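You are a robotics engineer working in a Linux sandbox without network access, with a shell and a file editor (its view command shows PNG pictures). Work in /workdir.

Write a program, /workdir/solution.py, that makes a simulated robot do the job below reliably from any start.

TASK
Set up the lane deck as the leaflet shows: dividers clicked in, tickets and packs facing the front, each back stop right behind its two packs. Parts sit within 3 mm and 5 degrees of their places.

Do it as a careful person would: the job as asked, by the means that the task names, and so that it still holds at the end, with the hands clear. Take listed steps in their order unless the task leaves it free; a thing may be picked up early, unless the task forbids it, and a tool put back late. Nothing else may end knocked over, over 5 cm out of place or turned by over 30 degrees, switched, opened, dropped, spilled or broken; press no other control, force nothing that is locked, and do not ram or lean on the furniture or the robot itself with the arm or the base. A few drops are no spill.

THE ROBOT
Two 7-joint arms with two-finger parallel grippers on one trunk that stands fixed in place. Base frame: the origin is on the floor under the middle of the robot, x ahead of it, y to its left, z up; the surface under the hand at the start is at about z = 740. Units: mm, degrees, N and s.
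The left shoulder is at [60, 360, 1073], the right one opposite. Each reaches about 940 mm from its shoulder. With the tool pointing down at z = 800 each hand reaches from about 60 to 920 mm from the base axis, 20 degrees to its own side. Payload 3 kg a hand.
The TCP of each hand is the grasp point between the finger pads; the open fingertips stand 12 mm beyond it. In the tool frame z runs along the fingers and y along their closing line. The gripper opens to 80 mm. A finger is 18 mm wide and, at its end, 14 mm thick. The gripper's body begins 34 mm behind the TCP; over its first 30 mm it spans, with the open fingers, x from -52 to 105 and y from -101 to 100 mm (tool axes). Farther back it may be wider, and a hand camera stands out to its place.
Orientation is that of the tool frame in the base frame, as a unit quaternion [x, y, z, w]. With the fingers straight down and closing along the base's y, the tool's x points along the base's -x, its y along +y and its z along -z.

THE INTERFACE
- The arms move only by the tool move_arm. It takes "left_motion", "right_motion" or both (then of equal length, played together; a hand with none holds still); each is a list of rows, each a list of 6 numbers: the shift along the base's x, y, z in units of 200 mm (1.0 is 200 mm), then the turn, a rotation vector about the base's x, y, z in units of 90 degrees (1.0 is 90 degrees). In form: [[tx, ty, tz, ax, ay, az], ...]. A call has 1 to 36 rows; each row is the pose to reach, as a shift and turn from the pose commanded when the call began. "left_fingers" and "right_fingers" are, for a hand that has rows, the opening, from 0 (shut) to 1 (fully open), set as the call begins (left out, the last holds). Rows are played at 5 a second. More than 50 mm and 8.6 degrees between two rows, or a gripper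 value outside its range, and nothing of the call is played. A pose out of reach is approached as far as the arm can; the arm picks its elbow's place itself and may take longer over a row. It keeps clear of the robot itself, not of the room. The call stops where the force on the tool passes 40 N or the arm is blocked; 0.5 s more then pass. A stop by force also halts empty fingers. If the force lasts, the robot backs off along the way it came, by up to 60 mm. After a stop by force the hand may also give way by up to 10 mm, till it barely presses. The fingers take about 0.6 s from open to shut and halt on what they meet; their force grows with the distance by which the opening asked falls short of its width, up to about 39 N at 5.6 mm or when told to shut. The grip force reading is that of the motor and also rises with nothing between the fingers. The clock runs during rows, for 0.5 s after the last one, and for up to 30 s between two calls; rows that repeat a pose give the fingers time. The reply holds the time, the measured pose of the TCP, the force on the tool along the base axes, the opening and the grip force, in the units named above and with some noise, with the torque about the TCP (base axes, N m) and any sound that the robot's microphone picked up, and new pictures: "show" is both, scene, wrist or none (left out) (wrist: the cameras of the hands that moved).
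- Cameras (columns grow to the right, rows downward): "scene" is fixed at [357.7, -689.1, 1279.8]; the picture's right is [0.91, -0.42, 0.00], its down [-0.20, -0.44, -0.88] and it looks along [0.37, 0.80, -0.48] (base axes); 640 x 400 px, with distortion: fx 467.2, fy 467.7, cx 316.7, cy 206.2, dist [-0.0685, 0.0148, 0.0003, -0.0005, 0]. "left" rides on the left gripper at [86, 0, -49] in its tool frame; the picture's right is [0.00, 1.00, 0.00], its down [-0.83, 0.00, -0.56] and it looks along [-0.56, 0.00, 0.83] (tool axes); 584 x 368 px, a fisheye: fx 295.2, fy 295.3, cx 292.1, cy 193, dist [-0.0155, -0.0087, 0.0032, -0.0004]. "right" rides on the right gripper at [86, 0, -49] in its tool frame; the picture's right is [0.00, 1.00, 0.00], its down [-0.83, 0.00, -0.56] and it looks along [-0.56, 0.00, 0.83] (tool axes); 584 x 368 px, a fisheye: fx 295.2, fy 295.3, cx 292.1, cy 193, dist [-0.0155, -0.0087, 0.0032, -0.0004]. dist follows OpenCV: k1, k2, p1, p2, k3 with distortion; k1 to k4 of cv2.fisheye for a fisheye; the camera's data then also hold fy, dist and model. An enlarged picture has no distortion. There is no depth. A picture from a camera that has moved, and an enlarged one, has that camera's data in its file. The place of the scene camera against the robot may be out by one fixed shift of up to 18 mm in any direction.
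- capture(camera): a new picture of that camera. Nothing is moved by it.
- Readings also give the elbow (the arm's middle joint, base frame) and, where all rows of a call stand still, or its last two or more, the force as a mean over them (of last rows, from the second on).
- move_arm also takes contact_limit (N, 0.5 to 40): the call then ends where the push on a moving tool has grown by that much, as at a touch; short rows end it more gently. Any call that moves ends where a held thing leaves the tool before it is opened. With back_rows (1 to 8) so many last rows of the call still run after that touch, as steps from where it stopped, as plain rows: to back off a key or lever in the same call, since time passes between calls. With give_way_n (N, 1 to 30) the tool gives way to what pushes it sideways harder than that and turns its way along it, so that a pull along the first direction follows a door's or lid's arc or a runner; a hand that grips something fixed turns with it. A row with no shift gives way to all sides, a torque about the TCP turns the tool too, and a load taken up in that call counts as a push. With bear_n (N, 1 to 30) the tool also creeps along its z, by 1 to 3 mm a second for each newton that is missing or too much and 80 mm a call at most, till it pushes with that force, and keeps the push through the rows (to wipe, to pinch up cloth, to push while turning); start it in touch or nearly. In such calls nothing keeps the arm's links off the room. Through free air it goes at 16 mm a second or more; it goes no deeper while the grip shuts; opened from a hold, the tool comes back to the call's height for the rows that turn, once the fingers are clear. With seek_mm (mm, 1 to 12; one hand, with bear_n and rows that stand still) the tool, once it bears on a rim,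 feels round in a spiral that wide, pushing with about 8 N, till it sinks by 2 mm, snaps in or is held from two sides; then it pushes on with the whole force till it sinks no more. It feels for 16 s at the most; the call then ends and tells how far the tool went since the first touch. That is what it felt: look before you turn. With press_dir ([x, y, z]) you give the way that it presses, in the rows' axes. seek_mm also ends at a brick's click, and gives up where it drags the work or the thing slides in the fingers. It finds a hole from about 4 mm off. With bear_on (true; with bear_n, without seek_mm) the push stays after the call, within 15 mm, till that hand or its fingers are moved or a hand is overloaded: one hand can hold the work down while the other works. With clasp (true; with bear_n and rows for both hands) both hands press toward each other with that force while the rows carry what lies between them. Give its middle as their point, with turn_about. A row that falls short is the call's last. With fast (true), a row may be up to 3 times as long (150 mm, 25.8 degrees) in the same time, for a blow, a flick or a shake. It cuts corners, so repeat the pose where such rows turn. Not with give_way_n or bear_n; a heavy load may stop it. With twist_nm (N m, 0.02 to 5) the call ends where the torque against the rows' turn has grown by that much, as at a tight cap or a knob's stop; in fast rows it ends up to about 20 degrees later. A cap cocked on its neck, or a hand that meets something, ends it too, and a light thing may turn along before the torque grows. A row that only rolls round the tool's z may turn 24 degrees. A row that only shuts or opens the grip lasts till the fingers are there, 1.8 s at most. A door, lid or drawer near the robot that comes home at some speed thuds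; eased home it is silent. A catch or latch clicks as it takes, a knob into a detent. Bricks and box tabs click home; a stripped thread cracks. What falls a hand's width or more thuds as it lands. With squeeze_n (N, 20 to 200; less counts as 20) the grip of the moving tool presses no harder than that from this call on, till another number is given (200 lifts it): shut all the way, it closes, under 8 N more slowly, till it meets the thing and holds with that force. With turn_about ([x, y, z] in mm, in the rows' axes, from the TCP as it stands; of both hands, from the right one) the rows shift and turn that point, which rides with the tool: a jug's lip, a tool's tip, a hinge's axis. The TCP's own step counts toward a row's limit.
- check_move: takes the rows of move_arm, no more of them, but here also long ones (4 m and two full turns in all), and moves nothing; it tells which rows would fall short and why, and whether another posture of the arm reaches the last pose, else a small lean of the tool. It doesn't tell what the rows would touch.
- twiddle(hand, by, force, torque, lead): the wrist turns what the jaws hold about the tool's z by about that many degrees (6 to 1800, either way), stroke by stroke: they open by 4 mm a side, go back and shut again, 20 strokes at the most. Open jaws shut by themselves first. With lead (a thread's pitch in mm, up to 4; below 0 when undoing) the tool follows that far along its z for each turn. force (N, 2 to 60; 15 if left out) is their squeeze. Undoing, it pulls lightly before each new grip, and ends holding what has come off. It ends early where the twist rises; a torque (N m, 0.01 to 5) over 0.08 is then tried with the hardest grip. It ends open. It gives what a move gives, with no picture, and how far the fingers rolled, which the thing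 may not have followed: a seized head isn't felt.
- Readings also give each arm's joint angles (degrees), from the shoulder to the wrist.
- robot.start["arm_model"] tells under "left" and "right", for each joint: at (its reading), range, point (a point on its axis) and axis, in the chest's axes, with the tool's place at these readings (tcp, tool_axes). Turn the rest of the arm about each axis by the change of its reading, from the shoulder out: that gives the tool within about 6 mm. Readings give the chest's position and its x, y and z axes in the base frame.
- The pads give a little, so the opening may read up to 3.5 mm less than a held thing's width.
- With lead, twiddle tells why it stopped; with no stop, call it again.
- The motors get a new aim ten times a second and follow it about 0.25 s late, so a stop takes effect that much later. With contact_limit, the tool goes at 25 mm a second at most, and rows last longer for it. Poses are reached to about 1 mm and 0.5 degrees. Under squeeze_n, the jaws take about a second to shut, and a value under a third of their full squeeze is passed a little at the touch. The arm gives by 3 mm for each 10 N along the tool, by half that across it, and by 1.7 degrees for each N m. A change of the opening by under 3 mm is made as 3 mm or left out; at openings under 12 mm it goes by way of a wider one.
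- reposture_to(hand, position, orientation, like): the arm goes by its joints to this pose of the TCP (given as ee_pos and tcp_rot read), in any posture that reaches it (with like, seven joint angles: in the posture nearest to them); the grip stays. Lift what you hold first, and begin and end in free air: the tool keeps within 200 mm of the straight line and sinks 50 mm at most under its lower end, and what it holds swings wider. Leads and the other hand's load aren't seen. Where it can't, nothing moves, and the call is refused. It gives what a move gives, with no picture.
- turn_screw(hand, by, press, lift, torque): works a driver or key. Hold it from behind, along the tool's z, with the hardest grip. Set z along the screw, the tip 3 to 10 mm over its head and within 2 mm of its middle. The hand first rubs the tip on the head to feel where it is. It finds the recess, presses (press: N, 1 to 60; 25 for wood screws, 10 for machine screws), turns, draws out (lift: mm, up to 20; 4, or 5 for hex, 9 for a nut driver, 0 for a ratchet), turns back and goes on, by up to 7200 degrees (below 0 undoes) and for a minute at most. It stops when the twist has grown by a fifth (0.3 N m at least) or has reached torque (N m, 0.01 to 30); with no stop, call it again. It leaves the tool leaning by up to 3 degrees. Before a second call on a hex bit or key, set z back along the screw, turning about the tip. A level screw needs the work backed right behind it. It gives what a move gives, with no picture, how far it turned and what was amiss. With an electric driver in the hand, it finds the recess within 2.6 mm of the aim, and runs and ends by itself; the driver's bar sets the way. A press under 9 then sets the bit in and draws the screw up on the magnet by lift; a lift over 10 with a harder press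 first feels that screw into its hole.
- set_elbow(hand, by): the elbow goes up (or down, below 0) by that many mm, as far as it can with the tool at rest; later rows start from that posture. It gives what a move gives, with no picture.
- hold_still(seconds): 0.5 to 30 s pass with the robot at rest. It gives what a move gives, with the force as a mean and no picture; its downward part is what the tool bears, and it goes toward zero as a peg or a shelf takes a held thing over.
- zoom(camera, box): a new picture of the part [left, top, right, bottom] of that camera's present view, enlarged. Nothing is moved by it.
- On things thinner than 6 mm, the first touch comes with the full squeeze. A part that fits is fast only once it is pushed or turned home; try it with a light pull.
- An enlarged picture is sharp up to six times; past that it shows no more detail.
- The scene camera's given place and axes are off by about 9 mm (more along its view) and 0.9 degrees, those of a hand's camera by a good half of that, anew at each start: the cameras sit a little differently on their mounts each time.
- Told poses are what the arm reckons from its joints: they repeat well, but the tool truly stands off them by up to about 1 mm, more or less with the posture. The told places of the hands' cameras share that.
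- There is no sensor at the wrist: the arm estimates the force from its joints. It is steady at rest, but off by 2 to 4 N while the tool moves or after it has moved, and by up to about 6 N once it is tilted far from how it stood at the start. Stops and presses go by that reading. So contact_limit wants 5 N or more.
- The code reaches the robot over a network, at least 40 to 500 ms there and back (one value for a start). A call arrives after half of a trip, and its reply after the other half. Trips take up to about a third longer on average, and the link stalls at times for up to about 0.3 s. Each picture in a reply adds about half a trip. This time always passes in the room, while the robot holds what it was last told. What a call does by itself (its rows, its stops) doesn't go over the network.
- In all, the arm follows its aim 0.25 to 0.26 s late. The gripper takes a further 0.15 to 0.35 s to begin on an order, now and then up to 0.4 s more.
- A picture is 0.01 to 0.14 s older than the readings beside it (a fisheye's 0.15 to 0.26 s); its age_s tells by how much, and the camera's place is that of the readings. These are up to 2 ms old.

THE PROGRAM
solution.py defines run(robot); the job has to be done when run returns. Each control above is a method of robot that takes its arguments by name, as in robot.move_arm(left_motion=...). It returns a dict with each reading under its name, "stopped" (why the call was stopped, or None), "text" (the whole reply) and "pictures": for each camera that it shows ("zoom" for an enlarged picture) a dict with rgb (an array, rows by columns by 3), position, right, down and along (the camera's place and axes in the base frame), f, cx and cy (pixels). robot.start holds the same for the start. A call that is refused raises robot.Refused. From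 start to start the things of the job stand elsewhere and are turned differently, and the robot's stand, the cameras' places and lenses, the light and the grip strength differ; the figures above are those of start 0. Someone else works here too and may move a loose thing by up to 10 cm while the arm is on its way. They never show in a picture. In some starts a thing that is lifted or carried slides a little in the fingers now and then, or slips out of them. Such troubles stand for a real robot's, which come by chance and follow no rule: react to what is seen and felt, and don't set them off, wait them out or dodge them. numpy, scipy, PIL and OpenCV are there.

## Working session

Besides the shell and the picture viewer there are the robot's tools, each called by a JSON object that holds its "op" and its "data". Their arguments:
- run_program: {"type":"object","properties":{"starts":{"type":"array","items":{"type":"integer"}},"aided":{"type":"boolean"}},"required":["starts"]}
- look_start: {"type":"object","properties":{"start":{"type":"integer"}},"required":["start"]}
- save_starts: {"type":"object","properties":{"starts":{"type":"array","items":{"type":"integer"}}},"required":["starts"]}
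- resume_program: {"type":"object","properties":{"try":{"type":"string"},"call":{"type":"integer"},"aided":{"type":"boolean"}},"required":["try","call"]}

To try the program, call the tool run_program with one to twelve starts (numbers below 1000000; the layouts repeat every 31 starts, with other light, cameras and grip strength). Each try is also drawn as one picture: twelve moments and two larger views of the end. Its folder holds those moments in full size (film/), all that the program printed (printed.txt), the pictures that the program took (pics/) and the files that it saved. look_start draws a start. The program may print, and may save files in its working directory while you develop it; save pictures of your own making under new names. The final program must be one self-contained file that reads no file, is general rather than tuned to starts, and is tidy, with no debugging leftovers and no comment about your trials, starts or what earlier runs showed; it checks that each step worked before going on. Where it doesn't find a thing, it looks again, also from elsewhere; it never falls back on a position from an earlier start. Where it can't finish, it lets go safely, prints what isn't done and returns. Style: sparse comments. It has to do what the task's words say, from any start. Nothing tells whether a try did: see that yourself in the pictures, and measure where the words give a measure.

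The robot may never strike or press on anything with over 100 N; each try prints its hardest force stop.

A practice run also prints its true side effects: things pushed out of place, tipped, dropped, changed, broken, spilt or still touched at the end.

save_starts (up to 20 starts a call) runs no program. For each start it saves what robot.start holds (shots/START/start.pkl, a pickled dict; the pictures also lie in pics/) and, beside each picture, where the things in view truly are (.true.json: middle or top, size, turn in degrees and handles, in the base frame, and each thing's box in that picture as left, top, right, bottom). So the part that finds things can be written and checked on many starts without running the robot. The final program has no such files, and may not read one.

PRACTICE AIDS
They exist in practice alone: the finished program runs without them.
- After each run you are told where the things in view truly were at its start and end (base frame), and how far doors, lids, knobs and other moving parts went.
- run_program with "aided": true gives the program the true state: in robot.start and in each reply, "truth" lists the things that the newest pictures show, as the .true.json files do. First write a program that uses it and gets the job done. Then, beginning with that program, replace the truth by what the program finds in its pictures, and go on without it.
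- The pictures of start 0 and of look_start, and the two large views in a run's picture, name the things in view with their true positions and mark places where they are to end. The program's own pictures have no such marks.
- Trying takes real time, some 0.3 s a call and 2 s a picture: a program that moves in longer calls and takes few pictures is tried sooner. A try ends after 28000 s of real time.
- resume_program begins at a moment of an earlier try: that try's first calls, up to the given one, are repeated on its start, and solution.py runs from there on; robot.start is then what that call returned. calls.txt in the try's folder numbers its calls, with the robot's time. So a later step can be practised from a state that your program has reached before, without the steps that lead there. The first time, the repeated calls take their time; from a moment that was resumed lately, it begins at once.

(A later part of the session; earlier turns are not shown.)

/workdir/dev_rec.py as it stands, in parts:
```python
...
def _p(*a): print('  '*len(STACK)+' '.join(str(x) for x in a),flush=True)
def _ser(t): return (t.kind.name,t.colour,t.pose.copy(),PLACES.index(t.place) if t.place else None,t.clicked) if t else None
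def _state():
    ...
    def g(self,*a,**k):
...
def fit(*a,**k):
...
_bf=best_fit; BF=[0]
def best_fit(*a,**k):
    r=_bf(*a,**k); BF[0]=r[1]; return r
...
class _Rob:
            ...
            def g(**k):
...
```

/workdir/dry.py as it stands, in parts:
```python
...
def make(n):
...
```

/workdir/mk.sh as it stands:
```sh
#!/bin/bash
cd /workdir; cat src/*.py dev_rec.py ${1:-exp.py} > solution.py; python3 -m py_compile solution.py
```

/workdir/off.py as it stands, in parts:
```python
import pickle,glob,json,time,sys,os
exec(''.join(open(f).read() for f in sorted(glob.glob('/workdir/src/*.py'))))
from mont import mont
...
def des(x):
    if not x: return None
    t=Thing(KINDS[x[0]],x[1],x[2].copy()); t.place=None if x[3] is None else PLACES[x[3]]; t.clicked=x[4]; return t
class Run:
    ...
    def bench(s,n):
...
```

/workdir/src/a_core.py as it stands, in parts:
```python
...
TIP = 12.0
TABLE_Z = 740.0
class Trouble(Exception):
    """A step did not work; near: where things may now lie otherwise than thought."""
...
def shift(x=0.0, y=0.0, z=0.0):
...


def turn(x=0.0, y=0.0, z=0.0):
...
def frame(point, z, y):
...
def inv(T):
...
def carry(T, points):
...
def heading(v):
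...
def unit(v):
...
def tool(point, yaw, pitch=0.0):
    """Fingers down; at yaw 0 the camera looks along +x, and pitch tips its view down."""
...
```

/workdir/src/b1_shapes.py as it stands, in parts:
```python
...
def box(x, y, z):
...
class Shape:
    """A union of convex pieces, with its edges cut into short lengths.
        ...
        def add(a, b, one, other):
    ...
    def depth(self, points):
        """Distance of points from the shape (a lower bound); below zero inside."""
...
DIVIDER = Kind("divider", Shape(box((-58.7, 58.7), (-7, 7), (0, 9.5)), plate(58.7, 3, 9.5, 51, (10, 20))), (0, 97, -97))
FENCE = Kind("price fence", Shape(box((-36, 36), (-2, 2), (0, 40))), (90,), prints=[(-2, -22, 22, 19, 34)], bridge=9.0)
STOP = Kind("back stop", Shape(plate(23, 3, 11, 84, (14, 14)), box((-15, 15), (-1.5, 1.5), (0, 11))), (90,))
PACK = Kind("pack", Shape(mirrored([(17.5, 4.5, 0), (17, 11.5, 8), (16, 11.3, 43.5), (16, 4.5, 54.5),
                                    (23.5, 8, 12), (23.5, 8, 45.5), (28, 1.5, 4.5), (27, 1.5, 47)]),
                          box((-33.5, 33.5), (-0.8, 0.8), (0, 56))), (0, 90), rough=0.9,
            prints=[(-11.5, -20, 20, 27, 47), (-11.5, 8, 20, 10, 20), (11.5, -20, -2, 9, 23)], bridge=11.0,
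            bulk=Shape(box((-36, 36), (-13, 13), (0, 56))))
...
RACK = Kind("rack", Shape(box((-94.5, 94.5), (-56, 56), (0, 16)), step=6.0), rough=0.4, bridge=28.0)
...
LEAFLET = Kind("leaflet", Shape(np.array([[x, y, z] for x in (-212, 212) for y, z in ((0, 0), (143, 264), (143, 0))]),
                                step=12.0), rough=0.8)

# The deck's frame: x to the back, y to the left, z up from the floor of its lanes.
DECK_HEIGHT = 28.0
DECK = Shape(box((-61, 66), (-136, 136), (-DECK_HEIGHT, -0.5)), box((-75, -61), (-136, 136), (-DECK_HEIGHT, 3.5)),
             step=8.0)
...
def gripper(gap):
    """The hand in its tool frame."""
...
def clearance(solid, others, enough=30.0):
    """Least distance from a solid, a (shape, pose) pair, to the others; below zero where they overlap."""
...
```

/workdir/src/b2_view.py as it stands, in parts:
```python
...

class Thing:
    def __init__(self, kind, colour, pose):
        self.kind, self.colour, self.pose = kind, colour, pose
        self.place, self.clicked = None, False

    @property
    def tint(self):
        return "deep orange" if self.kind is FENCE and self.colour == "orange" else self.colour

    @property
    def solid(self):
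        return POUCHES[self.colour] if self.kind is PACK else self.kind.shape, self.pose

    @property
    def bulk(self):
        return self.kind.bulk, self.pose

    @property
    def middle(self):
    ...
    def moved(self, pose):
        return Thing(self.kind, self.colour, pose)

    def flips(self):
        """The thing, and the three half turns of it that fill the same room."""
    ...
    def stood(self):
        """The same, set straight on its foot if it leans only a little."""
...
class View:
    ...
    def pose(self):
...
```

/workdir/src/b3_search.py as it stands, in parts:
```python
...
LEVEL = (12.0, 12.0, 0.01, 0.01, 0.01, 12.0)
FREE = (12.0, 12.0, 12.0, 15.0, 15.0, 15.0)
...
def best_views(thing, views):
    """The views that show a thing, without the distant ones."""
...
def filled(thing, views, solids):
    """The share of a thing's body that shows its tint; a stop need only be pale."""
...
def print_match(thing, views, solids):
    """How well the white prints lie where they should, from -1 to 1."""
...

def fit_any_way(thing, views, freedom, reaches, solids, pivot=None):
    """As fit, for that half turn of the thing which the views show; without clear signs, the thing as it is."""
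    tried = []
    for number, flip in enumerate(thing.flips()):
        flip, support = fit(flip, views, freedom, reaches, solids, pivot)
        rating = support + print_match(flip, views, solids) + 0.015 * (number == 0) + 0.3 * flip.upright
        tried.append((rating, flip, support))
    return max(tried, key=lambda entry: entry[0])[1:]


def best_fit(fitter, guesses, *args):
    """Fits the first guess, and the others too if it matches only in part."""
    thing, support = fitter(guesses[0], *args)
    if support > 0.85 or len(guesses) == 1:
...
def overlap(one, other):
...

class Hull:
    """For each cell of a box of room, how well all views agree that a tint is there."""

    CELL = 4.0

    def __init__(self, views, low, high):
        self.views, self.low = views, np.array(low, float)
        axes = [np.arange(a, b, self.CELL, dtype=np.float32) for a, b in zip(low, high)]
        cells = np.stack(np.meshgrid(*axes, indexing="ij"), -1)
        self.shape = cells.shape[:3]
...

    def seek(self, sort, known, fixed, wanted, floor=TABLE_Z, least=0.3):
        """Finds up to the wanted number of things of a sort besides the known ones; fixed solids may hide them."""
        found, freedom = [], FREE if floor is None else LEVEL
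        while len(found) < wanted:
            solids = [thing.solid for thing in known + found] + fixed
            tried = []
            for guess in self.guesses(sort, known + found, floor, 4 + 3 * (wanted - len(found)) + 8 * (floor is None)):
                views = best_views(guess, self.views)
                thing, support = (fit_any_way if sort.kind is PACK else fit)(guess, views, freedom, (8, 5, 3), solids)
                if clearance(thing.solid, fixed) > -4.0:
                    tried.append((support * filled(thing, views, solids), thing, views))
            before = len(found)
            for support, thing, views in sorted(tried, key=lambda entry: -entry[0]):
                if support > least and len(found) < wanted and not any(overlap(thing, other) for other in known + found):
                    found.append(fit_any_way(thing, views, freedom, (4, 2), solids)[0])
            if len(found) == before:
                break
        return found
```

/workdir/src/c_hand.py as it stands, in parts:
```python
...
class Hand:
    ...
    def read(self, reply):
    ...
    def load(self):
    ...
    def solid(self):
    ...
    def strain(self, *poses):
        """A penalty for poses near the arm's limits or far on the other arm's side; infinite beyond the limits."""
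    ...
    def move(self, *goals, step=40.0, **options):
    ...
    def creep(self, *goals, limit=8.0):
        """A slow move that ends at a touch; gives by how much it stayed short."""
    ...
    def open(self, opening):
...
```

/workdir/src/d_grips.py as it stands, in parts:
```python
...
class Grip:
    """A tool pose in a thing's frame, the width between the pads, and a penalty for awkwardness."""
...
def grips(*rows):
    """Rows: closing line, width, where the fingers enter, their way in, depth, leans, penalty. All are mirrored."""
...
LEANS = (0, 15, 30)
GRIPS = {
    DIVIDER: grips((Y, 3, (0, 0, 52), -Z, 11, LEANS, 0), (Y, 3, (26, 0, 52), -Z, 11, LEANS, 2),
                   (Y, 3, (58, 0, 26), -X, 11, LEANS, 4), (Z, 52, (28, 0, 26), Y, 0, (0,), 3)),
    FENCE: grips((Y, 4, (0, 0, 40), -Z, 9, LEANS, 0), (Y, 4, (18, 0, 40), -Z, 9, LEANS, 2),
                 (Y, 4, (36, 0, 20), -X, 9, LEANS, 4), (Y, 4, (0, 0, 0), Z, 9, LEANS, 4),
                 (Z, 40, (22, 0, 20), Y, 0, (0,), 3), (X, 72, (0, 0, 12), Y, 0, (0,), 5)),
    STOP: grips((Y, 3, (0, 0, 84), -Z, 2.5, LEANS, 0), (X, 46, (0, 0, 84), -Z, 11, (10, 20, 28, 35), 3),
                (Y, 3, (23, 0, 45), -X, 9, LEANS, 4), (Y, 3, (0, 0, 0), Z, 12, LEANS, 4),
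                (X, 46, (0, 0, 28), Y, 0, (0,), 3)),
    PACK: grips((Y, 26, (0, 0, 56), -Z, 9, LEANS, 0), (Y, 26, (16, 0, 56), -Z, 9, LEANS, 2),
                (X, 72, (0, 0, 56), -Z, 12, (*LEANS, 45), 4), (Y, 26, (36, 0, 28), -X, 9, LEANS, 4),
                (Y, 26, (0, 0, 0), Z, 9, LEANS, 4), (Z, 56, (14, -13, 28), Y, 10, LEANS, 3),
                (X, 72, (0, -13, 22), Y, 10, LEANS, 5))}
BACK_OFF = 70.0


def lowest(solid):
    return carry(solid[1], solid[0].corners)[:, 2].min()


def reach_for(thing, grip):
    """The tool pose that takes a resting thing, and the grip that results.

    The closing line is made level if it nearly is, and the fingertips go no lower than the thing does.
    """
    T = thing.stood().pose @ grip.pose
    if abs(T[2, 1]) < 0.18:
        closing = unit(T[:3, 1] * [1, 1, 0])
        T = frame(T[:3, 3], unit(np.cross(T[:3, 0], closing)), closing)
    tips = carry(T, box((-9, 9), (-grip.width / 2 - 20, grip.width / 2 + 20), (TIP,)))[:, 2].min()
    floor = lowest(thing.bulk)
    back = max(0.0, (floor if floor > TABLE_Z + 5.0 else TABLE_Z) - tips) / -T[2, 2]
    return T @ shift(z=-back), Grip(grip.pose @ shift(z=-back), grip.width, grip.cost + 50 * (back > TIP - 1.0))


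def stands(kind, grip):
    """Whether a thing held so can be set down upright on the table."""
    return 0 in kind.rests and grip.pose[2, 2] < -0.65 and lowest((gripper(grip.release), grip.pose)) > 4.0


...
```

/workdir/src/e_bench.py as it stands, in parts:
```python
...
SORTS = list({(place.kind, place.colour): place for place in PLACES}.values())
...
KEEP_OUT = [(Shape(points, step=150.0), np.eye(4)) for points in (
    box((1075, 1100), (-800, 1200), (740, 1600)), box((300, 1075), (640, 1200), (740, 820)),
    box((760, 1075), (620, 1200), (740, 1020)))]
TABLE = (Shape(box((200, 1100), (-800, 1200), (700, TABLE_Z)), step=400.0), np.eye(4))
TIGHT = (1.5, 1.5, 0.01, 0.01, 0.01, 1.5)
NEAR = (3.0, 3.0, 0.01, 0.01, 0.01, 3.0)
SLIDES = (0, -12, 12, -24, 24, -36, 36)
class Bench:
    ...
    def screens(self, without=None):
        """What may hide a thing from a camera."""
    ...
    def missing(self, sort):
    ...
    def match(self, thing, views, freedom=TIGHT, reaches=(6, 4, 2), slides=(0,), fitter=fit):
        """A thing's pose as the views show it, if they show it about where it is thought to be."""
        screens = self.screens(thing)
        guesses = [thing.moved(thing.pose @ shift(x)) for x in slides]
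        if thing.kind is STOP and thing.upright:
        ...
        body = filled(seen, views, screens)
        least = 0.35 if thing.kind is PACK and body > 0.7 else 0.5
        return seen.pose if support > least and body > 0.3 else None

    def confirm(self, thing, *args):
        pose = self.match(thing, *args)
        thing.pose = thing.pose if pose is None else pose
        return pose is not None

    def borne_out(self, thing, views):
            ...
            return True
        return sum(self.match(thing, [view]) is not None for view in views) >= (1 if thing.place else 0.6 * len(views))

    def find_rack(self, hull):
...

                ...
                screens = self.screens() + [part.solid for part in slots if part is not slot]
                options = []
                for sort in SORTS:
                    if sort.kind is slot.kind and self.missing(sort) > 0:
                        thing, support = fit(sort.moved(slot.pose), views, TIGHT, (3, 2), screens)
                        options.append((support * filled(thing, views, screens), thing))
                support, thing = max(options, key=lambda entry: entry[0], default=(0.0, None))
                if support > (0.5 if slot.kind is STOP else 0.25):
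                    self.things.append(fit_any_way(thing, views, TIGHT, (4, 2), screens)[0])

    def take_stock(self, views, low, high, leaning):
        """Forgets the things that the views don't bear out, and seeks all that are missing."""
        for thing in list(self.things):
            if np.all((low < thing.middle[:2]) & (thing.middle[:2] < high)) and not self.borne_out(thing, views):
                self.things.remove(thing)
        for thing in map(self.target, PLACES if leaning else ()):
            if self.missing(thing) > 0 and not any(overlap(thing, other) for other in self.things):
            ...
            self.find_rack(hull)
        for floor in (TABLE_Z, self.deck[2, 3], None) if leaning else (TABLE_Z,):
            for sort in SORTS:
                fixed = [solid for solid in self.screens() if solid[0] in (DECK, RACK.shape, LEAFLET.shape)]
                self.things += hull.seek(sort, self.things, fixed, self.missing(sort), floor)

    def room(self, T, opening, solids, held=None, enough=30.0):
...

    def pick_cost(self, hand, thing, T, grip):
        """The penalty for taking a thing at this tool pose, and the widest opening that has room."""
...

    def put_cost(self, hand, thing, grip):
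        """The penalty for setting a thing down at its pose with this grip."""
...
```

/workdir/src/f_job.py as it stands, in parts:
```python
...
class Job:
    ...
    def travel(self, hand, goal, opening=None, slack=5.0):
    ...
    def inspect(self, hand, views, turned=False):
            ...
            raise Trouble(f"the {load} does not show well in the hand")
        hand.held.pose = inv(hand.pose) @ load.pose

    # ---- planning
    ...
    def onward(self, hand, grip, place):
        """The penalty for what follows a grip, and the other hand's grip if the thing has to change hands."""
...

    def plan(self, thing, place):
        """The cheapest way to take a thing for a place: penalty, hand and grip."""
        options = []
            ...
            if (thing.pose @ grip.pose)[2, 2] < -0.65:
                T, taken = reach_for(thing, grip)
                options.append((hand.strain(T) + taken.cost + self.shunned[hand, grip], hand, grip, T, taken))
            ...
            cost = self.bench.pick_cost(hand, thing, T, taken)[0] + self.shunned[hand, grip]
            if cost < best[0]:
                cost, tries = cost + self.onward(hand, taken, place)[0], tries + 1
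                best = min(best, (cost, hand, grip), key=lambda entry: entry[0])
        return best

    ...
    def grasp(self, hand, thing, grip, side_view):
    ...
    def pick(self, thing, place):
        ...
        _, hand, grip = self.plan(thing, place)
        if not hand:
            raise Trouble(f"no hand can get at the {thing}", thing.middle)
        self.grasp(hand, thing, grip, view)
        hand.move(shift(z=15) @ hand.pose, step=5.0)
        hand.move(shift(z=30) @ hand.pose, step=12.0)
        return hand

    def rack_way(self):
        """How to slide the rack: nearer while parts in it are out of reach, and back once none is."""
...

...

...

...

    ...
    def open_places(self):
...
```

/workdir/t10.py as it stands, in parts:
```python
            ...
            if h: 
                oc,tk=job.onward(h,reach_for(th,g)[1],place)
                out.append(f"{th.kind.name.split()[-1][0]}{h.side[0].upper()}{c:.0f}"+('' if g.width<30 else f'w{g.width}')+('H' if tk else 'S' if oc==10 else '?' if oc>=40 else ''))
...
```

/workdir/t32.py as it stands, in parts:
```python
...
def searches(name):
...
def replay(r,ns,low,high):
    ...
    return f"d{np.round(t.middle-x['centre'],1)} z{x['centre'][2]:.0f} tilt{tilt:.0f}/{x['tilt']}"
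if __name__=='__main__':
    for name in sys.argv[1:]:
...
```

```bash
cd /workdir && cp -r src /tmp/src_027 && python3 - <<'E'
def sub(f,a,b):
    s=open(f).read(); assert s.count(a)==1,(f,a,s.count(a)); open(f,'w').write(s.replace(a,b))
s=open('src/b3_search.py').read()
a=s.index('    def seek(')
s=s[:a]+'''    def seek(self, sort, known, fixed, wanted, floors, hints=()):
        """Finds up to the wanted number of things of a sort besides the known ones; fixed solids may hide them.

        floors: heights that they may rest on, or None for any pose. hints: where some of them were before.
        """
        found = []
        while len(found) < wanted:
            solids = [thing.solid for thing in known + found] + fixed
            guesses = [(guess, FREE if floor is None else LEVEL) for floor in floors for guess in
                       self.guesses(sort, known + found, floor, 20 if floor is None else 4 + 3 * (wanted - len(found)))]
            guesses += [(hint.moved(hint.pose @ turn(x=lean)), FREE) for hint in hints for lean in (-30, -15, 0, 15, 30)]
            tried = []
            for guess, freedom in guesses:
                views = best_views(guess, self.views)
                thing, support = (fit_any_way if sort.kind is PACK else fit)(guess, views, freedom, (8, 5, 3), solids)
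                if clearance(thing.solid, solids) > -5.0:
                    support *= filled(thing, views, solids)
                    tried += [(support + 0.08 * (freedom is LEVEL), thing, views, freedom)] * bool(support > 0.3)
            before = len(found)
            for rating, thing, views, freedom in sorted(tried, key=lambda entry: -entry[0]):
                if len(found) < wanted and not any(overlap(thing, other) for other in known + found):
                    if len(found) == before or rating > 0.7:
                        found.append(fit_any_way(thing, views, freedom, (4, 2), solids)[0])
            if len(found) == before:
                break
        return found
'''
open('src/b3_search.py','w').write(s)
sub('src/e_bench.py','''        for thing in list(self.things):
            if np.all((low < thing.middle[:2]) & (thing.middle[:2] < high)) and not self.borne_out(thing, views):
                self.things.remove(thing)
''','''        gone = []
        for thing in list(self.things):
            if np.all((low < thing.middle[:2]) & (thing.middle[:2] < high)) and not self.borne_out(thing, views):
                self.things.remove(thing)
                gone.append(thing)
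''')
sub('src/e_bench.py','''        for floor in (TABLE_Z, self.deck[2, 3], None) if leaning else (TABLE_Z,):
            for sort in SORTS:
                fixed = [solid for solid in self.screens() if solid[0] in (DECK, RACK.shape, LEAFLET.shape)]
                self.things += hull.seek(sort, self.things, fixed, self.missing(sort), floor)
''','''        floors = (TABLE_Z, TABLE_Z + RACK.height, self.deck[2, 3], None) if leaning else (TABLE_Z,)
        for sort in SORTS:
            fixed = [solid for solid in self.screens() if solid[0] in (DECK, RACK.shape, LEAFLET.shape)] + [TABLE]
            hints = [thing for thing in gone if (thing.kind, thing.colour) == (sort.kind, sort.colour)]
            self.things += hull.seek(sort, self.things, fixed, self.missing(sort), floors, hints)
''')
E
python3 t32.py 026_start32 027_start33 027_start38 027_start39 027_start41
```

```text
026_start32 0 68 | green price fence d[-1.  -1.3 -0. ] z766 tilt1/0 s0.74   3s
026_start32 1 74 | green price fence d[-0.6 -0.5 -0. ] z742 tilt90/90 s0.91   6s
027_start33 0 18 | divider d[-0.2  1.3 -1.2] z794 tilt0/0 s0.79   3s
027_start33 1 63 | violet price fence d[-0.7  0.9 -0. ] z742 tilt90/90 s0.77   6s
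027_start33 2 70 | orange price fence d[ 0.3  1.6 -0. ] z758 tilt90/90 s0.53   6s
027_start33 3 85 | green price fence d[-0.4  1.6 -0. ] z742 tilt90/90 s0.95 MISSING ['orange price fence'] 3s
027_start38 0 18 | divider d[-1.3 -1.2 -0.8] z749 tilt81/85 s0.92   4s
027_start38 1 40 | divider d[-0.5 -0.9 -0.5] z766 tilt0/0 s0.83   3s
027_start38 2 67 | violet price fence d[-1.3 -0.6 -0.9] z778 tilt3/3 s0.77   0s
027_start38 3 82 | green price fence d[-1.1 -0.3 -2.1] z742 tilt88/90 s0.93   4s
027_start38 4 109 | orange pack d[-0.4 -1.2 -0. ] z768 tilt0/0 s0.72   11s
027_start38 5 143 | green pack d[-1.4 -0.   0.6] z797 tilt21/20 s0.63 ; green pack d[-1.5 -0.2 -0.1] z796 tilt91/90 s0.74   33s
027_start39 0 52 | violet price fence d[-0.6  0.2 -1.7] z742 tilt90/90 s0.81   5s
027_start41 0 34 | divider d[-3.9 -1.   2.5] z770 tilt97/90 s0.61   3s
```

```bash
cd /workdir && python3 - <<'E'
def sub(f,a,b):
    s=open(f).read(); assert s.count(a)==1,(f,a,s.count(a)); open(f,'w').write(s.replace(a,b))
sub('src/b3_search.py','''                if clearance(thing.solid, solids) > -5.0:
                    support *= filled(thing, views, solids)
                    tried += [(support + 0.08 * (freedom is LEVEL), thing, views, freedom)] * bool(support > 0.3)
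''','''                support *= filled(thing, views, solids)
                if support > 0.3 and clearance(thing.solid, solids + [TABLE]) > -7.5 and not (
                        freedom is FREE and any(way is LEVEL and alike(thing, other) for _, other, _, way in tried)):
                    tried.append((support + 0.08 * (freedom is LEVEL), thing, views, freedom))
''')
sub('src/b3_search.py','''class Hull:
''','''def alike(one, other):
    turned = np.abs(np.diag(inv(one.pose) @ other.pose)).min() < np.cos(np.radians(5.0))
    return np.linalg.norm(one.middle - other.middle) < 3.5 and not turned


class Hull:
''')
sub('src/e_bench.py',' LEAFLET.shape)] + [TABLE]\n',' LEAFLET.shape)]\n')
sub('src/e_bench.py','''TABLE = (Shape(box((200, 1100), (-800, 1200), (700, TABLE_Z)), step=400.0), np.eye(4))
''','')
sub('src/b1_shapes.py','''
# The deck's frame:''','''TABLE = (Shape(box((200, 1100), (-800, 1200), (700, TABLE_Z)), step=400.0), np.eye(4))

# The deck's frame:''')
E
python3 t32.py 026_start32 027_start33 027_start38 027_start39 027_start41
```

```text
026_start32 0 68 | green price fence d[-1.  -1.3 -0. ] z766 tilt1/0 s0.74   3s
026_start32 1 74 | green price fence d[-0.6 -0.5 -0. ] z742 tilt90/90 s0.91   6s
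027_start33 0 18 | divider d[-0.2  1.3 -1.2] z794 tilt0/0 s0.79   3s
027_start33 1 63 | violet price fence d[-0.7  0.9 -0. ] z742 tilt90/90 s0.77   6s
027_start33 2 70 | orange price fence d[ 0.3  1.6 -0. ] z758 tilt90/90 s0.53   6s
027_start33 3 85 | green price fence d[-0.4  1.6 -0. ] z742 tilt90/90 s0.95 MISSING ['orange price fence'] 4s
027_start38 0 18 | divider d[-1.3 -1.2 -0.7] z749 tilt82/85 s0.92   4s
027_start38 1 40 | divider d[-0.5 -0.9 -0.5] z766 tilt0/0 s0.83   3s
027_start38 2 67 | violet price fence d[-1.3 -0.6 -0.9] z778 tilt3/3 s0.77   0s
027_start38 3 82 | green price fence d[-1.7 -0.4 -0. ] z742 tilt90/90 s0.84   4s
027_start38 4 109 | orange pack d[-0.5 -1.1 -0. ] z768 tilt0/0 s0.73   11s
027_start38 5 143 | green pack d[-1.4 -0.   0.6] z797 tilt21/20 s0.63 ; green pack d[-1.5 -0.2 -0.1] z796 tilt91/90 s0.74   34s
027_start39 0 52 | violet price fence d[-1.2  0.5 -0. ] z742 tilt90/90 s0.75   6s
027_start41 0 34 | divider d[-3.9 -1.   2.5] z770 tilt97/90 s0.61   4s
```

```bash
cd /workdir && python3 - <<'E'
def sub(f,a,b):
    s=open(f).read(); assert s.count(a)==1,(f,a,s.count(a)); open(f,'w').write(s.replace(a,b))
def between(f,a,b,new):
    s=open(f).read(); i=s.index(a); j=s.index(b,i) if b else len(s); open(f,'w').write(s[:i]+new+s[j:])
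V,S,G,B,J='src/b2_view.py','src/b3_search.py','src/d_grips.py','src/e_bench.py','src/f_job.py'
sub(V,'''class Thing:
    def __init__(self, kind, colour, pose):
        self.kind, self.colour, self.pose = kind, colour, pose
        self.place, self.clicked = None, False
''','''class Thing:
    """odds: what speaks for each of its flips, against the way round that it is taken to be."""

    def __init__(self, kind, colour, pose, odds=(0.0, 0.0, 0.0, 0.0)):
        self.kind, self.colour, self.pose, self.odds = kind, colour, pose, odds
        self.place, self.clicked = None, False

    @property
    def sure(self):
        return not self.kind.prints or max(self.odds[1:]) < -0.25
''')
sub(V,'return Thing(self.kind, self.colour, pose)','return Thing(self.kind, self.colour, pose, self.odds)')
between(S,'def fit_any_way','def best_fit','''def fit_any_way(thing, views, freedom, reaches, solids, pivot=None):
    """As fit, for that half turn of the thing which these views and the earlier ones speak for."""
    fits = [fit(flip, views, freedom, reaches, solids, pivot) for flip in thing.flips()]
    standing = 0.0 if pivot is not None else 0.1 if thing.kind is PACK else 0.3
    odds = np.add(thing.odds, [support + print_match(flip, views, solids) + standing * flip.upright
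                               for flip, support in fits])
    best = odds.argmax()
    thing, support = fits[best]
    thing.odds = np.maximum(odds - odds[best], -0.6)[np.arange(4) ^ best]
    return thing, support


''')
sub(S,'''                thing, support = (fit_any_way if sort.kind is PACK else fit)(guess, views, freedom, (8, 5, 3), solids)
''','''                fitter = fit_any_way if sort.kind is PACK or sort.kind is DIVIDER and freedom is FREE else fit
                thing, support = fitter(guess, views, freedom, (8, 5, 3), solids)
''')
sub(B,'''        """A thing's pose as the views show it, if they show it about where it is thought to be."""''','''        """A thing as the views show it, if they show it about where it is thought to be."""''')
sub(B,'return seen.pose if support','return seen if support')
sub(B,'''        pose = self.match(thing, *args)
        thing.pose = thing.pose if pose is None else pose
        return pose is not None
''','''        seen = self.match(thing, *args)
        if seen:
            thing.pose, thing.odds = seen.pose, seen.odds
        return bool(seen)
''')
sub(B,"sum(self.match(thing, [view]) is not None for view in views)","sum(bool(self.match(thing, [view])) for view in views)")
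sub(S,"guesses += [(hint.moved(hint.pose @ turn(x=lean)), FREE) for hint in hints","guesses += [(sort.moved(hint.pose @ turn(x=lean)), FREE) for hint in hints")
sub(J,'''        hand.held.pose = inv(hand.pose) @ load.pose
''','''        hand.held = load.moved(inv(hand.pose) @ load.pose)
''')
# grips
between(G,'GRIPS = {','BACK_OFF =','''GRIPS = {
    DIVIDER: grips((Y, 3, (0, 0, 52), -Z, 11, LEANS, 0), (Y, 3, (26, 0, 52), -Z, 11, LEANS, 2),
                   (Y, 3, (58, 0, 26), -X, 11, LEANS, 4), (Z, 52, (28, 0, 26), Y, 0, LEANS, 3),
                   (Z, 52, (0, 0, 26), Y, 0, LEANS, 6)),
    FENCE: grips((Y, 4, (0, 0, 40), -Z, 9, LEANS, 0), (Y, 4, (18, 0, 40), -Z, 9, LEANS, 2),
                 (Y, 4, (36, 0, 20), -X, 9, LEANS, 4), (Y, 4, (0, 0, 0), Z, 9, LEANS, 4),
                 (Z, 40, (22, 0, 20), Y, 0, LEANS, 3), (Z, 40, (0, 0, 20), Y, 0, LEANS, 6),
                 (X, 72, (0, 0, 12), Y, 0, LEANS, 5), (X, 72, (0, 0, 28), Y, 0, LEANS, 6)),
    STOP: grips((Y, 3, (0, 0, 84), -Z, 2.5, LEANS, 0), (X, 46, (0, 0, 84), -Z, 11, (10, 20, 28, 35), 3),
                (Y, 3, (23, 0, 45), -X, 9, LEANS, 4), (Y, 3, (0, 0, 0), Z, 12, LEANS, 4),
                (X, 46, (0, 0, 24), Y, 0, LEANS, 3), (X, 46, (0, 0, 42), Y, 0, LEANS, 5),
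                (X, 46, (0, 0, 60), Y, 0, LEANS, 6)),
    PACK: grips((Y, 26, (0, 0, 56), -Z, 9, LEANS, 0), (Y, 26, (16, 0, 56), -Z, 9, LEANS, 2),
                (X, 72, (0, 0, 56), -Z, 12, (*LEANS, 45), 4), (Y, 26, (36, 0, 28), -X, 9, LEANS, 4),
                (Y, 26, (0, 0, 0), Z, 9, LEANS, 4), (Z, 56, (14, -13, 28), Y, 10, LEANS, 3),
                (X, 72, (0, -13, 22), Y, 10, LEANS, 5), (Z, 56, (36, 0, 28), -X, 9, LEANS, 6),
                (Y, 26, (0, 0, 56), -Z, 0, LEANS, 7), (X, 72, (0, 0, 56), -Z, 0, LEANS, 8),
                (X, 72, (0, 0, 0), Z, 0, LEANS, 8), (Y, 26, (36, 0, 28), -X, 0, LEANS, 8))}
PAD = np.mgrid[-8.5:9, 0:1, -6.5:TIP].reshape(3, -1).T
''')
between(G,'def reach_for','def stands','''def highest(solid):
    return carry(solid[1], solid[0].corners)[:, 2].max()


''')
between(B,'    def pick_cost','    def put_cost','''    def surroundings(self, thing):
        """The solids that a thing may lie on, and those that stand round it."""
        beneath, around = [TABLE], list(KEEP_OUT)
        for solid in self.solids(thing):
            if np.linalg.norm(solid[1][:3, 3] - thing.middle) < solid[0].radius + 300.0:
                (beneath if highest(solid) < thing.middle[2] + 3.0 else around).append(solid)
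        return beneath, around

    def reach_for(self, thing, grip):
        """The tool pose that takes a resting thing, and the grip that results.

        The closing line is made level if it nearly is, and the fingertips stay out of what lies beneath.
        """
        T = thing.stood().pose @ grip.pose
        if abs(T[2, 1]) < 0.18:
            closing = unit(T[:3, 1] * [1, 1, 0])
            T = frame(T[:3, 3], unit(np.cross(T[:3, 0], closing)), closing)
        back, beneath = 0.0, self.surroundings(thing)[0]
        for _ in range(0 if thing.upright else 3):
            back += clearance((gripper(grip.release), T @ shift(z=-back)), beneath, 0.0) / T[2, 2]
        taken = grip.pose @ shift(z=-back)
        covered = (thing.kind.bulk.depth(carry(taken, PAD)) < 0).sum()
        return T @ shift(z=-back), Grip(taken, grip.width, grip.cost + (60.0 / covered if covered > 9 else 50.0))

    def pick_cost(self, hand, thing, T, grip):
        """The penalty for taking a thing at this tool pose, and the widest opening that has room."""
        cost = hand.strain(T, T @ shift(z=-BACK_OFF), shift(z=45) @ T) + grip.cost
        if cost < 50:
            beneath, around = self.surroundings(thing)
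            for number, opening in enumerate(grip.openings):
                room = self.room(T, opening, around, enough=8.0)
                if room > 1.0 and self.room(T, opening, beneath, enough=0.0) > -1.5:
                    for U in (T @ shift(z=-25), T @ shift(z=-BACK_OFF), shift(z=45) @ T):
                        room = self.room(U, opening, around, enough=room)
                    if room > (3.0 if opening > grip.release else 1.0):
                        return cost + 0.5 * number + (8.0 - room) / 3.0, opening
        return np.inf, None

''')
s=open(J).read().replace('= reach_for(thing, grip)','= bench.reach_for(thing, grip)'); open(J,'w').write(s)
sub(J,'''        options = []
        for hand, grip in product(self.hands, GRIPS[thing.kind]):
            if (thing.pose @ grip.pose)[2, 2] < -0.65:
                T, taken = bench.reach_for(thing, grip)
                options.append((hand.strain(T) + taken.cost + self.shunned[hand, grip], hand, grip, T, taken))
''','''        options = []
        for grip in GRIPS[thing.kind]:
            if (thing.pose @ grip.pose)[2, 2] < -0.65:
                T, taken = self.bench.reach_for(thing, grip)
                options += [(hand.strain(T) + taken.cost + self.shunned[hand, grip], hand, grip, T, taken)
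                            for hand in self.hands]
''')
sub(J,'''            if cost < best[0]:
                cost, tries = cost + self.onward(hand, taken, place)[0], tries + 1
''','''            if cost < best[0]:
                cost, tries = cost + (self.onward(hand, taken, place)[0] if place else 0.0), tries + 1
''')
sub(J,'''    def plan(self, thing, place):
        """The cheapest way to take a thing for a place: penalty, hand and grip."""''','''    def plan(self, thing, place=None):
        """The cheapest way to take a thing, for a place if one is given: penalty, hand and grip."""''')
sub('t10.py','reach_for(th,g)','b.reach_for(th,g)')
sub('dev_rec.py','t.clicked) if t else None','t.clicked,t.odds) if t else None')
sub('off.py','t.clicked=x[4]; return t','t.clicked=x[4]; t.odds=x[5] if len(x)>5 else t.odds; return t')
E
cat > t31.py <<'E'
from dry import *
import t32
def state(name,k,lay):
    job=make(lay); r,S=t32.searches(name); b,V,new,T,dt=t32.replay(r,*S[k][1:]); job.bench=b; return job,new
if __name__=='__main__':
  for name,k,lay in (('027_start33',2,2),('027_start39',0,8),('027_start41',0,10),('027_start38',5,7)):
    job,new=state(name,k,lay); b=job.bench
    for t in new:
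        place=[p for p in job.open_places() if (p.kind,p.colour)==(t.kind,t.colour)][0]
        t0=time.time(); c,h,g=job.plan(t,place); dt=time.time()-t0
        print(name,t,t.middle,t.pose[:3,2],t.odds,round(c,1),f'{dt:.1f}s',h and (h.side,g.width,g.pose[:3,3],g.pose[:3,2],b.reach_for(t,g)[1].cost,b.pick_cost(h,t,*b.reach_for(t,g))))
E
python3 t31.py
```

```text
(no output)
```

```bash
cd /workdir && tail -3 dry.py; python3 -c "
exec(open('t31.py').read().replace(\"if __name__=='__main__':\",'if 1:'))
" 2>&1 | tail
```

```text
    print(n,'seated',sum(map(job.bench.seated,PLACES)),''.join(LOG),f"sim {r.state['time_s']:.0f} calls {r.calls} cpu {time.time()-t0:.0f}",list({x[:1]+x[-2:]:x for x in r.notes}.values())[:4],flush=True)
if __name__=='__main__':
    for n in map(int,sys.argv[1:]) if sys.argv[1:] else range(31): go(n,make(n))
```

```bash
cd /workdir && sed -i 's/^from dry import \*/from t10 import */; s/job=make(lay)/job=setup(lay)[0]/' t31.py && python3 t31.py
```

```text
027_start33 orange price fence [766.32 287.65 758.  ] [ 1.   -0.07  0.  ] [ 0.  -0.6 -0.6 -0.6] 50.9 0.7s ('left', 40, array([22.,  0., 20.]), array([0.5 , 0.87, 0.  ]), np.float64(8.833333333333334), (np.float64(10.876821692481878), 68))
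027_start39 violet price fence [695.8  227.46 742.  ] [-1.  0. -0.] [ 0.  -0.6 -0.6 -0. ] inf 0.3s None
027_start41 divider [672.92  59.77 769.33] [-0.   -1.    0.01] [ 0.   -0.19 -0.54 -0.51] 21.2 7.8s ('left', 52, array([28., -0., 26.]), array([-0.26, -0.97,  0.  ]), np.float64(6.318965517241379), (np.float64(6.448125094277099), 80))
027_start38 green pack [567.63 189.96 797.59] [-0.36  0.    0.93] [ 0.  -0.6 -0.6 -0.6] inf 0.6s None
027_start38 green pack [601.47 179.82 795.91] [ 0.01  1.   -0.02] [ 0.  -0.6 -0.6 -0.6] inf 0.4s None
```

```bash
cd /workdir && cat > ed.py <<'E'
A,SH,V,S,H,G,B,J=['/workdir/src/'+x+'.py' for x in 'a_core b1_shapes b2_view b3_search c_hand d_grips e_bench f_job'.split()]
def sub(f,a,b):
    s=open(f).read(); assert s.count(a)==1,(f,a,s.count(a)); open(f,'w').write(s.replace(a,b))
def between(f,a,b,new):
    s=open(f).read(); assert s.count(a)==1,(f,a); i=s.index(a); j=s.index(b,i) if b else len(s); open(f,'w').write(s[:i]+new+s[j:])
E
python3 - <<'E'
from ed import *
sub(G,'''                (Y, 26, (0, 0, 56), -Z, 0, LEANS, 7), (X, 72, (0, 0, 56), -Z, 0, LEANS, 8),
                (X, 72, (0, 0, 0), Z, 0, LEANS, 8), (Y, 26, (36, 0, 28), -X, 0, LEANS, 8))}
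''','''                (Y, 26, (0, 0, 56), -Z, -2, LEANS, 7), (X, 72, (0, 0, 56), -Z, -2, LEANS, 8),
                (X, 72, (0, 0, 0), Z, -2, LEANS, 8), (Y, 26, (36, 0, 28), -X, -2, LEANS, 8),
                (Z, 56, (36, 0, 28), -X, -2, LEANS, 8))}
''')
sub(B,'''    def put_cost(self''','''    def slides(self, thing):
        """The level shifts that a thing has room for, each with whether it then still lies on its support."""
        beneath, around = self.surroundings(thing)
        under = [solid for solid in beneath[1:] if clearance(thing.bulk, [solid]) < 2.5]
        around += [solid for solid in beneath[1:] if highest(solid) > lowest(thing.bulk) + 6.0]
        leeway = min(clearance(thing.bulk, around) - 1.5, 0.0)
        for way in (turn(z=heading(self.deck[:, 0]) + angle)[:3, 0] for angle in range(0, 360, 30)):
            for length in range(10, 141, 10):
                moved = thing.moved(shift(*length * way) @ thing.pose)
                if clearance(moved.bulk, around) < leeway or moved.middle[0] < 400.0:
                    break
                foot = [[*moved.middle[:2], lowest(thing.bulk) - 6.0]]
                if length % 30 == 20:
                    yield length * way, not under or any(s.depth(carry(inv(T), foot))[0] < -4.0 for s, T in under)

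    def put_cost(self''')
sub(J,'''        if not hand:
            raise Trouble(f"no hand can get at the {thing}", thing.middle)
        self.grasp(hand, thing, grip, view)
''','''        if not hand:
            self.drag(thing)
            raise Trouble(f"the {thing} first had to be drawn clear", thing.middle)
        self.grasp(hand, thing, grip, view)
''')
sub(J,'''    def rack_way(self):''','''    def drag_plan(self, thing):
        """How to draw a thing to where it can be gripped: a hand, its pose on the thing's top, and the shift."""
        bench = self.bench
        around, start = bench.surroundings(thing)[1], thing.pose
        line = thing.middle + np.outer(np.arange(0.0, 70.0, 0.5), Z)
        top = line[(thing.kind.bulk.depth(carry(inv(start), line)) < 0).sum()]
        touches = [tool(top, yaw, pitch) @ shift(z=-TIP - 9.0 * np.tan(np.radians(abs(pitch))))
                   for pitch in (0, 20, -20) for yaw in range(0, 360, 20)]
        touches = sorted(((hand.strain(T, shift(z=BACK_OFF) @ T) + 1.0 + T[2, 2] * (1 + 20) + 20, hand, T) for T in touches
                          if min(bench.room(shift(z=z) @ T, 0, around) for z in (0, 30, BACK_OFF)) > 3.0
                          for hand in self.hands), key=lambda entry: entry[0])
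        options = []
        for way, supported in list(bench.slides(thing)):
            for cost, hand, T in touches:
                if cost + hand.strain(shift(*way) @ T) < 10.0 \\
                        and min(bench.room(shift(*way * share) @ T, 0, around) for share in (1.0, 0.7, 0.35)) > 3.0:
                    thing.pose = shift(*way) @ start
                    cost += min(self.plan(thing)[0], 60.0) + np.linalg.norm(way) / 40.0 if supported else 40.0
                    thing.pose = start
                    options.append((cost + 10.0 * self.shunned[tuple(way.round())], hand, T, way))
                    break
        return min(options, key=lambda entry: entry[0], default=None)

    def drag(self, thing):
        """Presses the shut fingertips on a thing and draws it along."""
        plan = self.drag_plan(thing)
        if not plan:
            raise Trouble(f"no hand can get at the {thing}", thing.middle)
        _, hand, T, way = plan
        self.shunned[tuple(way.round())] += 1
        self.travel(hand, shift(z=BACK_OFF) @ T, 0)
        if hand.creep(shift(z=20) @ T, shift(z=-5) @ T, limit=6.0) < 12.0:
            start = shift(z=-2) @ hand.pose
            hand.move(start, shift(*way) @ start, step=5.0)
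            thing.pose = shift(*way) @ thing.pose
        hand.move(shift(z=BACK_OFF) @ hand.pose, step=12.0)

    def rack_way(self):''')
sub(J,'1.0 + T[2, 2] * (1 + 20) + 20','30.0 * (1.0 + T[2, 2])')
E
cat >> t31.py <<'E'
        if not h:
            t0=time.time(); p=job.drag_plan(t); print('   drag',p and (round(p[0],1),p[1].side,p[2][:3,3],p[2][:3,2],p[3]),f'{time.time()-t0:.0f}s')
E
python3 t31.py
```

```text
027_start33 orange price fence [766.32 287.65 758.  ] [ 1.   -0.07  0.  ] [ 0.  -0.6 -0.6 -0.6] 50.9 0.7s ('left', 40, array([22.,  0., 20.]), array([0.5 , 0.87, 0.  ]), np.float64(8.833333333333334), (np.float64(10.876821692481878), 68))
027_start39 violet price fence [695.8  227.46 742.  ] [-1.  0. -0.] [ 0.  -0.6 -0.6 -0. ] inf 0.3s None
   drag (np.float64(7.0), 'left', array([693.19, 231.98, 758.85]), array([ 0.17, -0.3 , -0.94]), array([-43.33,  24.96,   0.  ])) 4s
027_start41 divider [672.92  59.77 769.33] [-0.   -1.    0.01] [ 0.   -0.19 -0.54 -0.51] 21.2 7.8s ('left', 52, array([28., -0., 26.]), array([-0.26, -0.97,  0.  ]), np.float64(6.318965517241379), (np.float64(6.448125094277099), 80))
027_start38 green pack [567.63 189.96 797.59] [-0.36  0.    0.93] [ 0.  -0.6 -0.6 -0.6] inf 0.6s None
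   drag None 0s
027_start38 green pack [601.47 179.82 795.91] [ 0.01  1.   -0.02] [ 0.  -0.6 -0.6 -0.6] inf 0.6s None
   drag (np.float64(8.0), 'left', array([601.47, 179.82, 827.91]), array([ 0.,  0., -1.]), array([43.41, 24.82,  0.  ])) 4s
```

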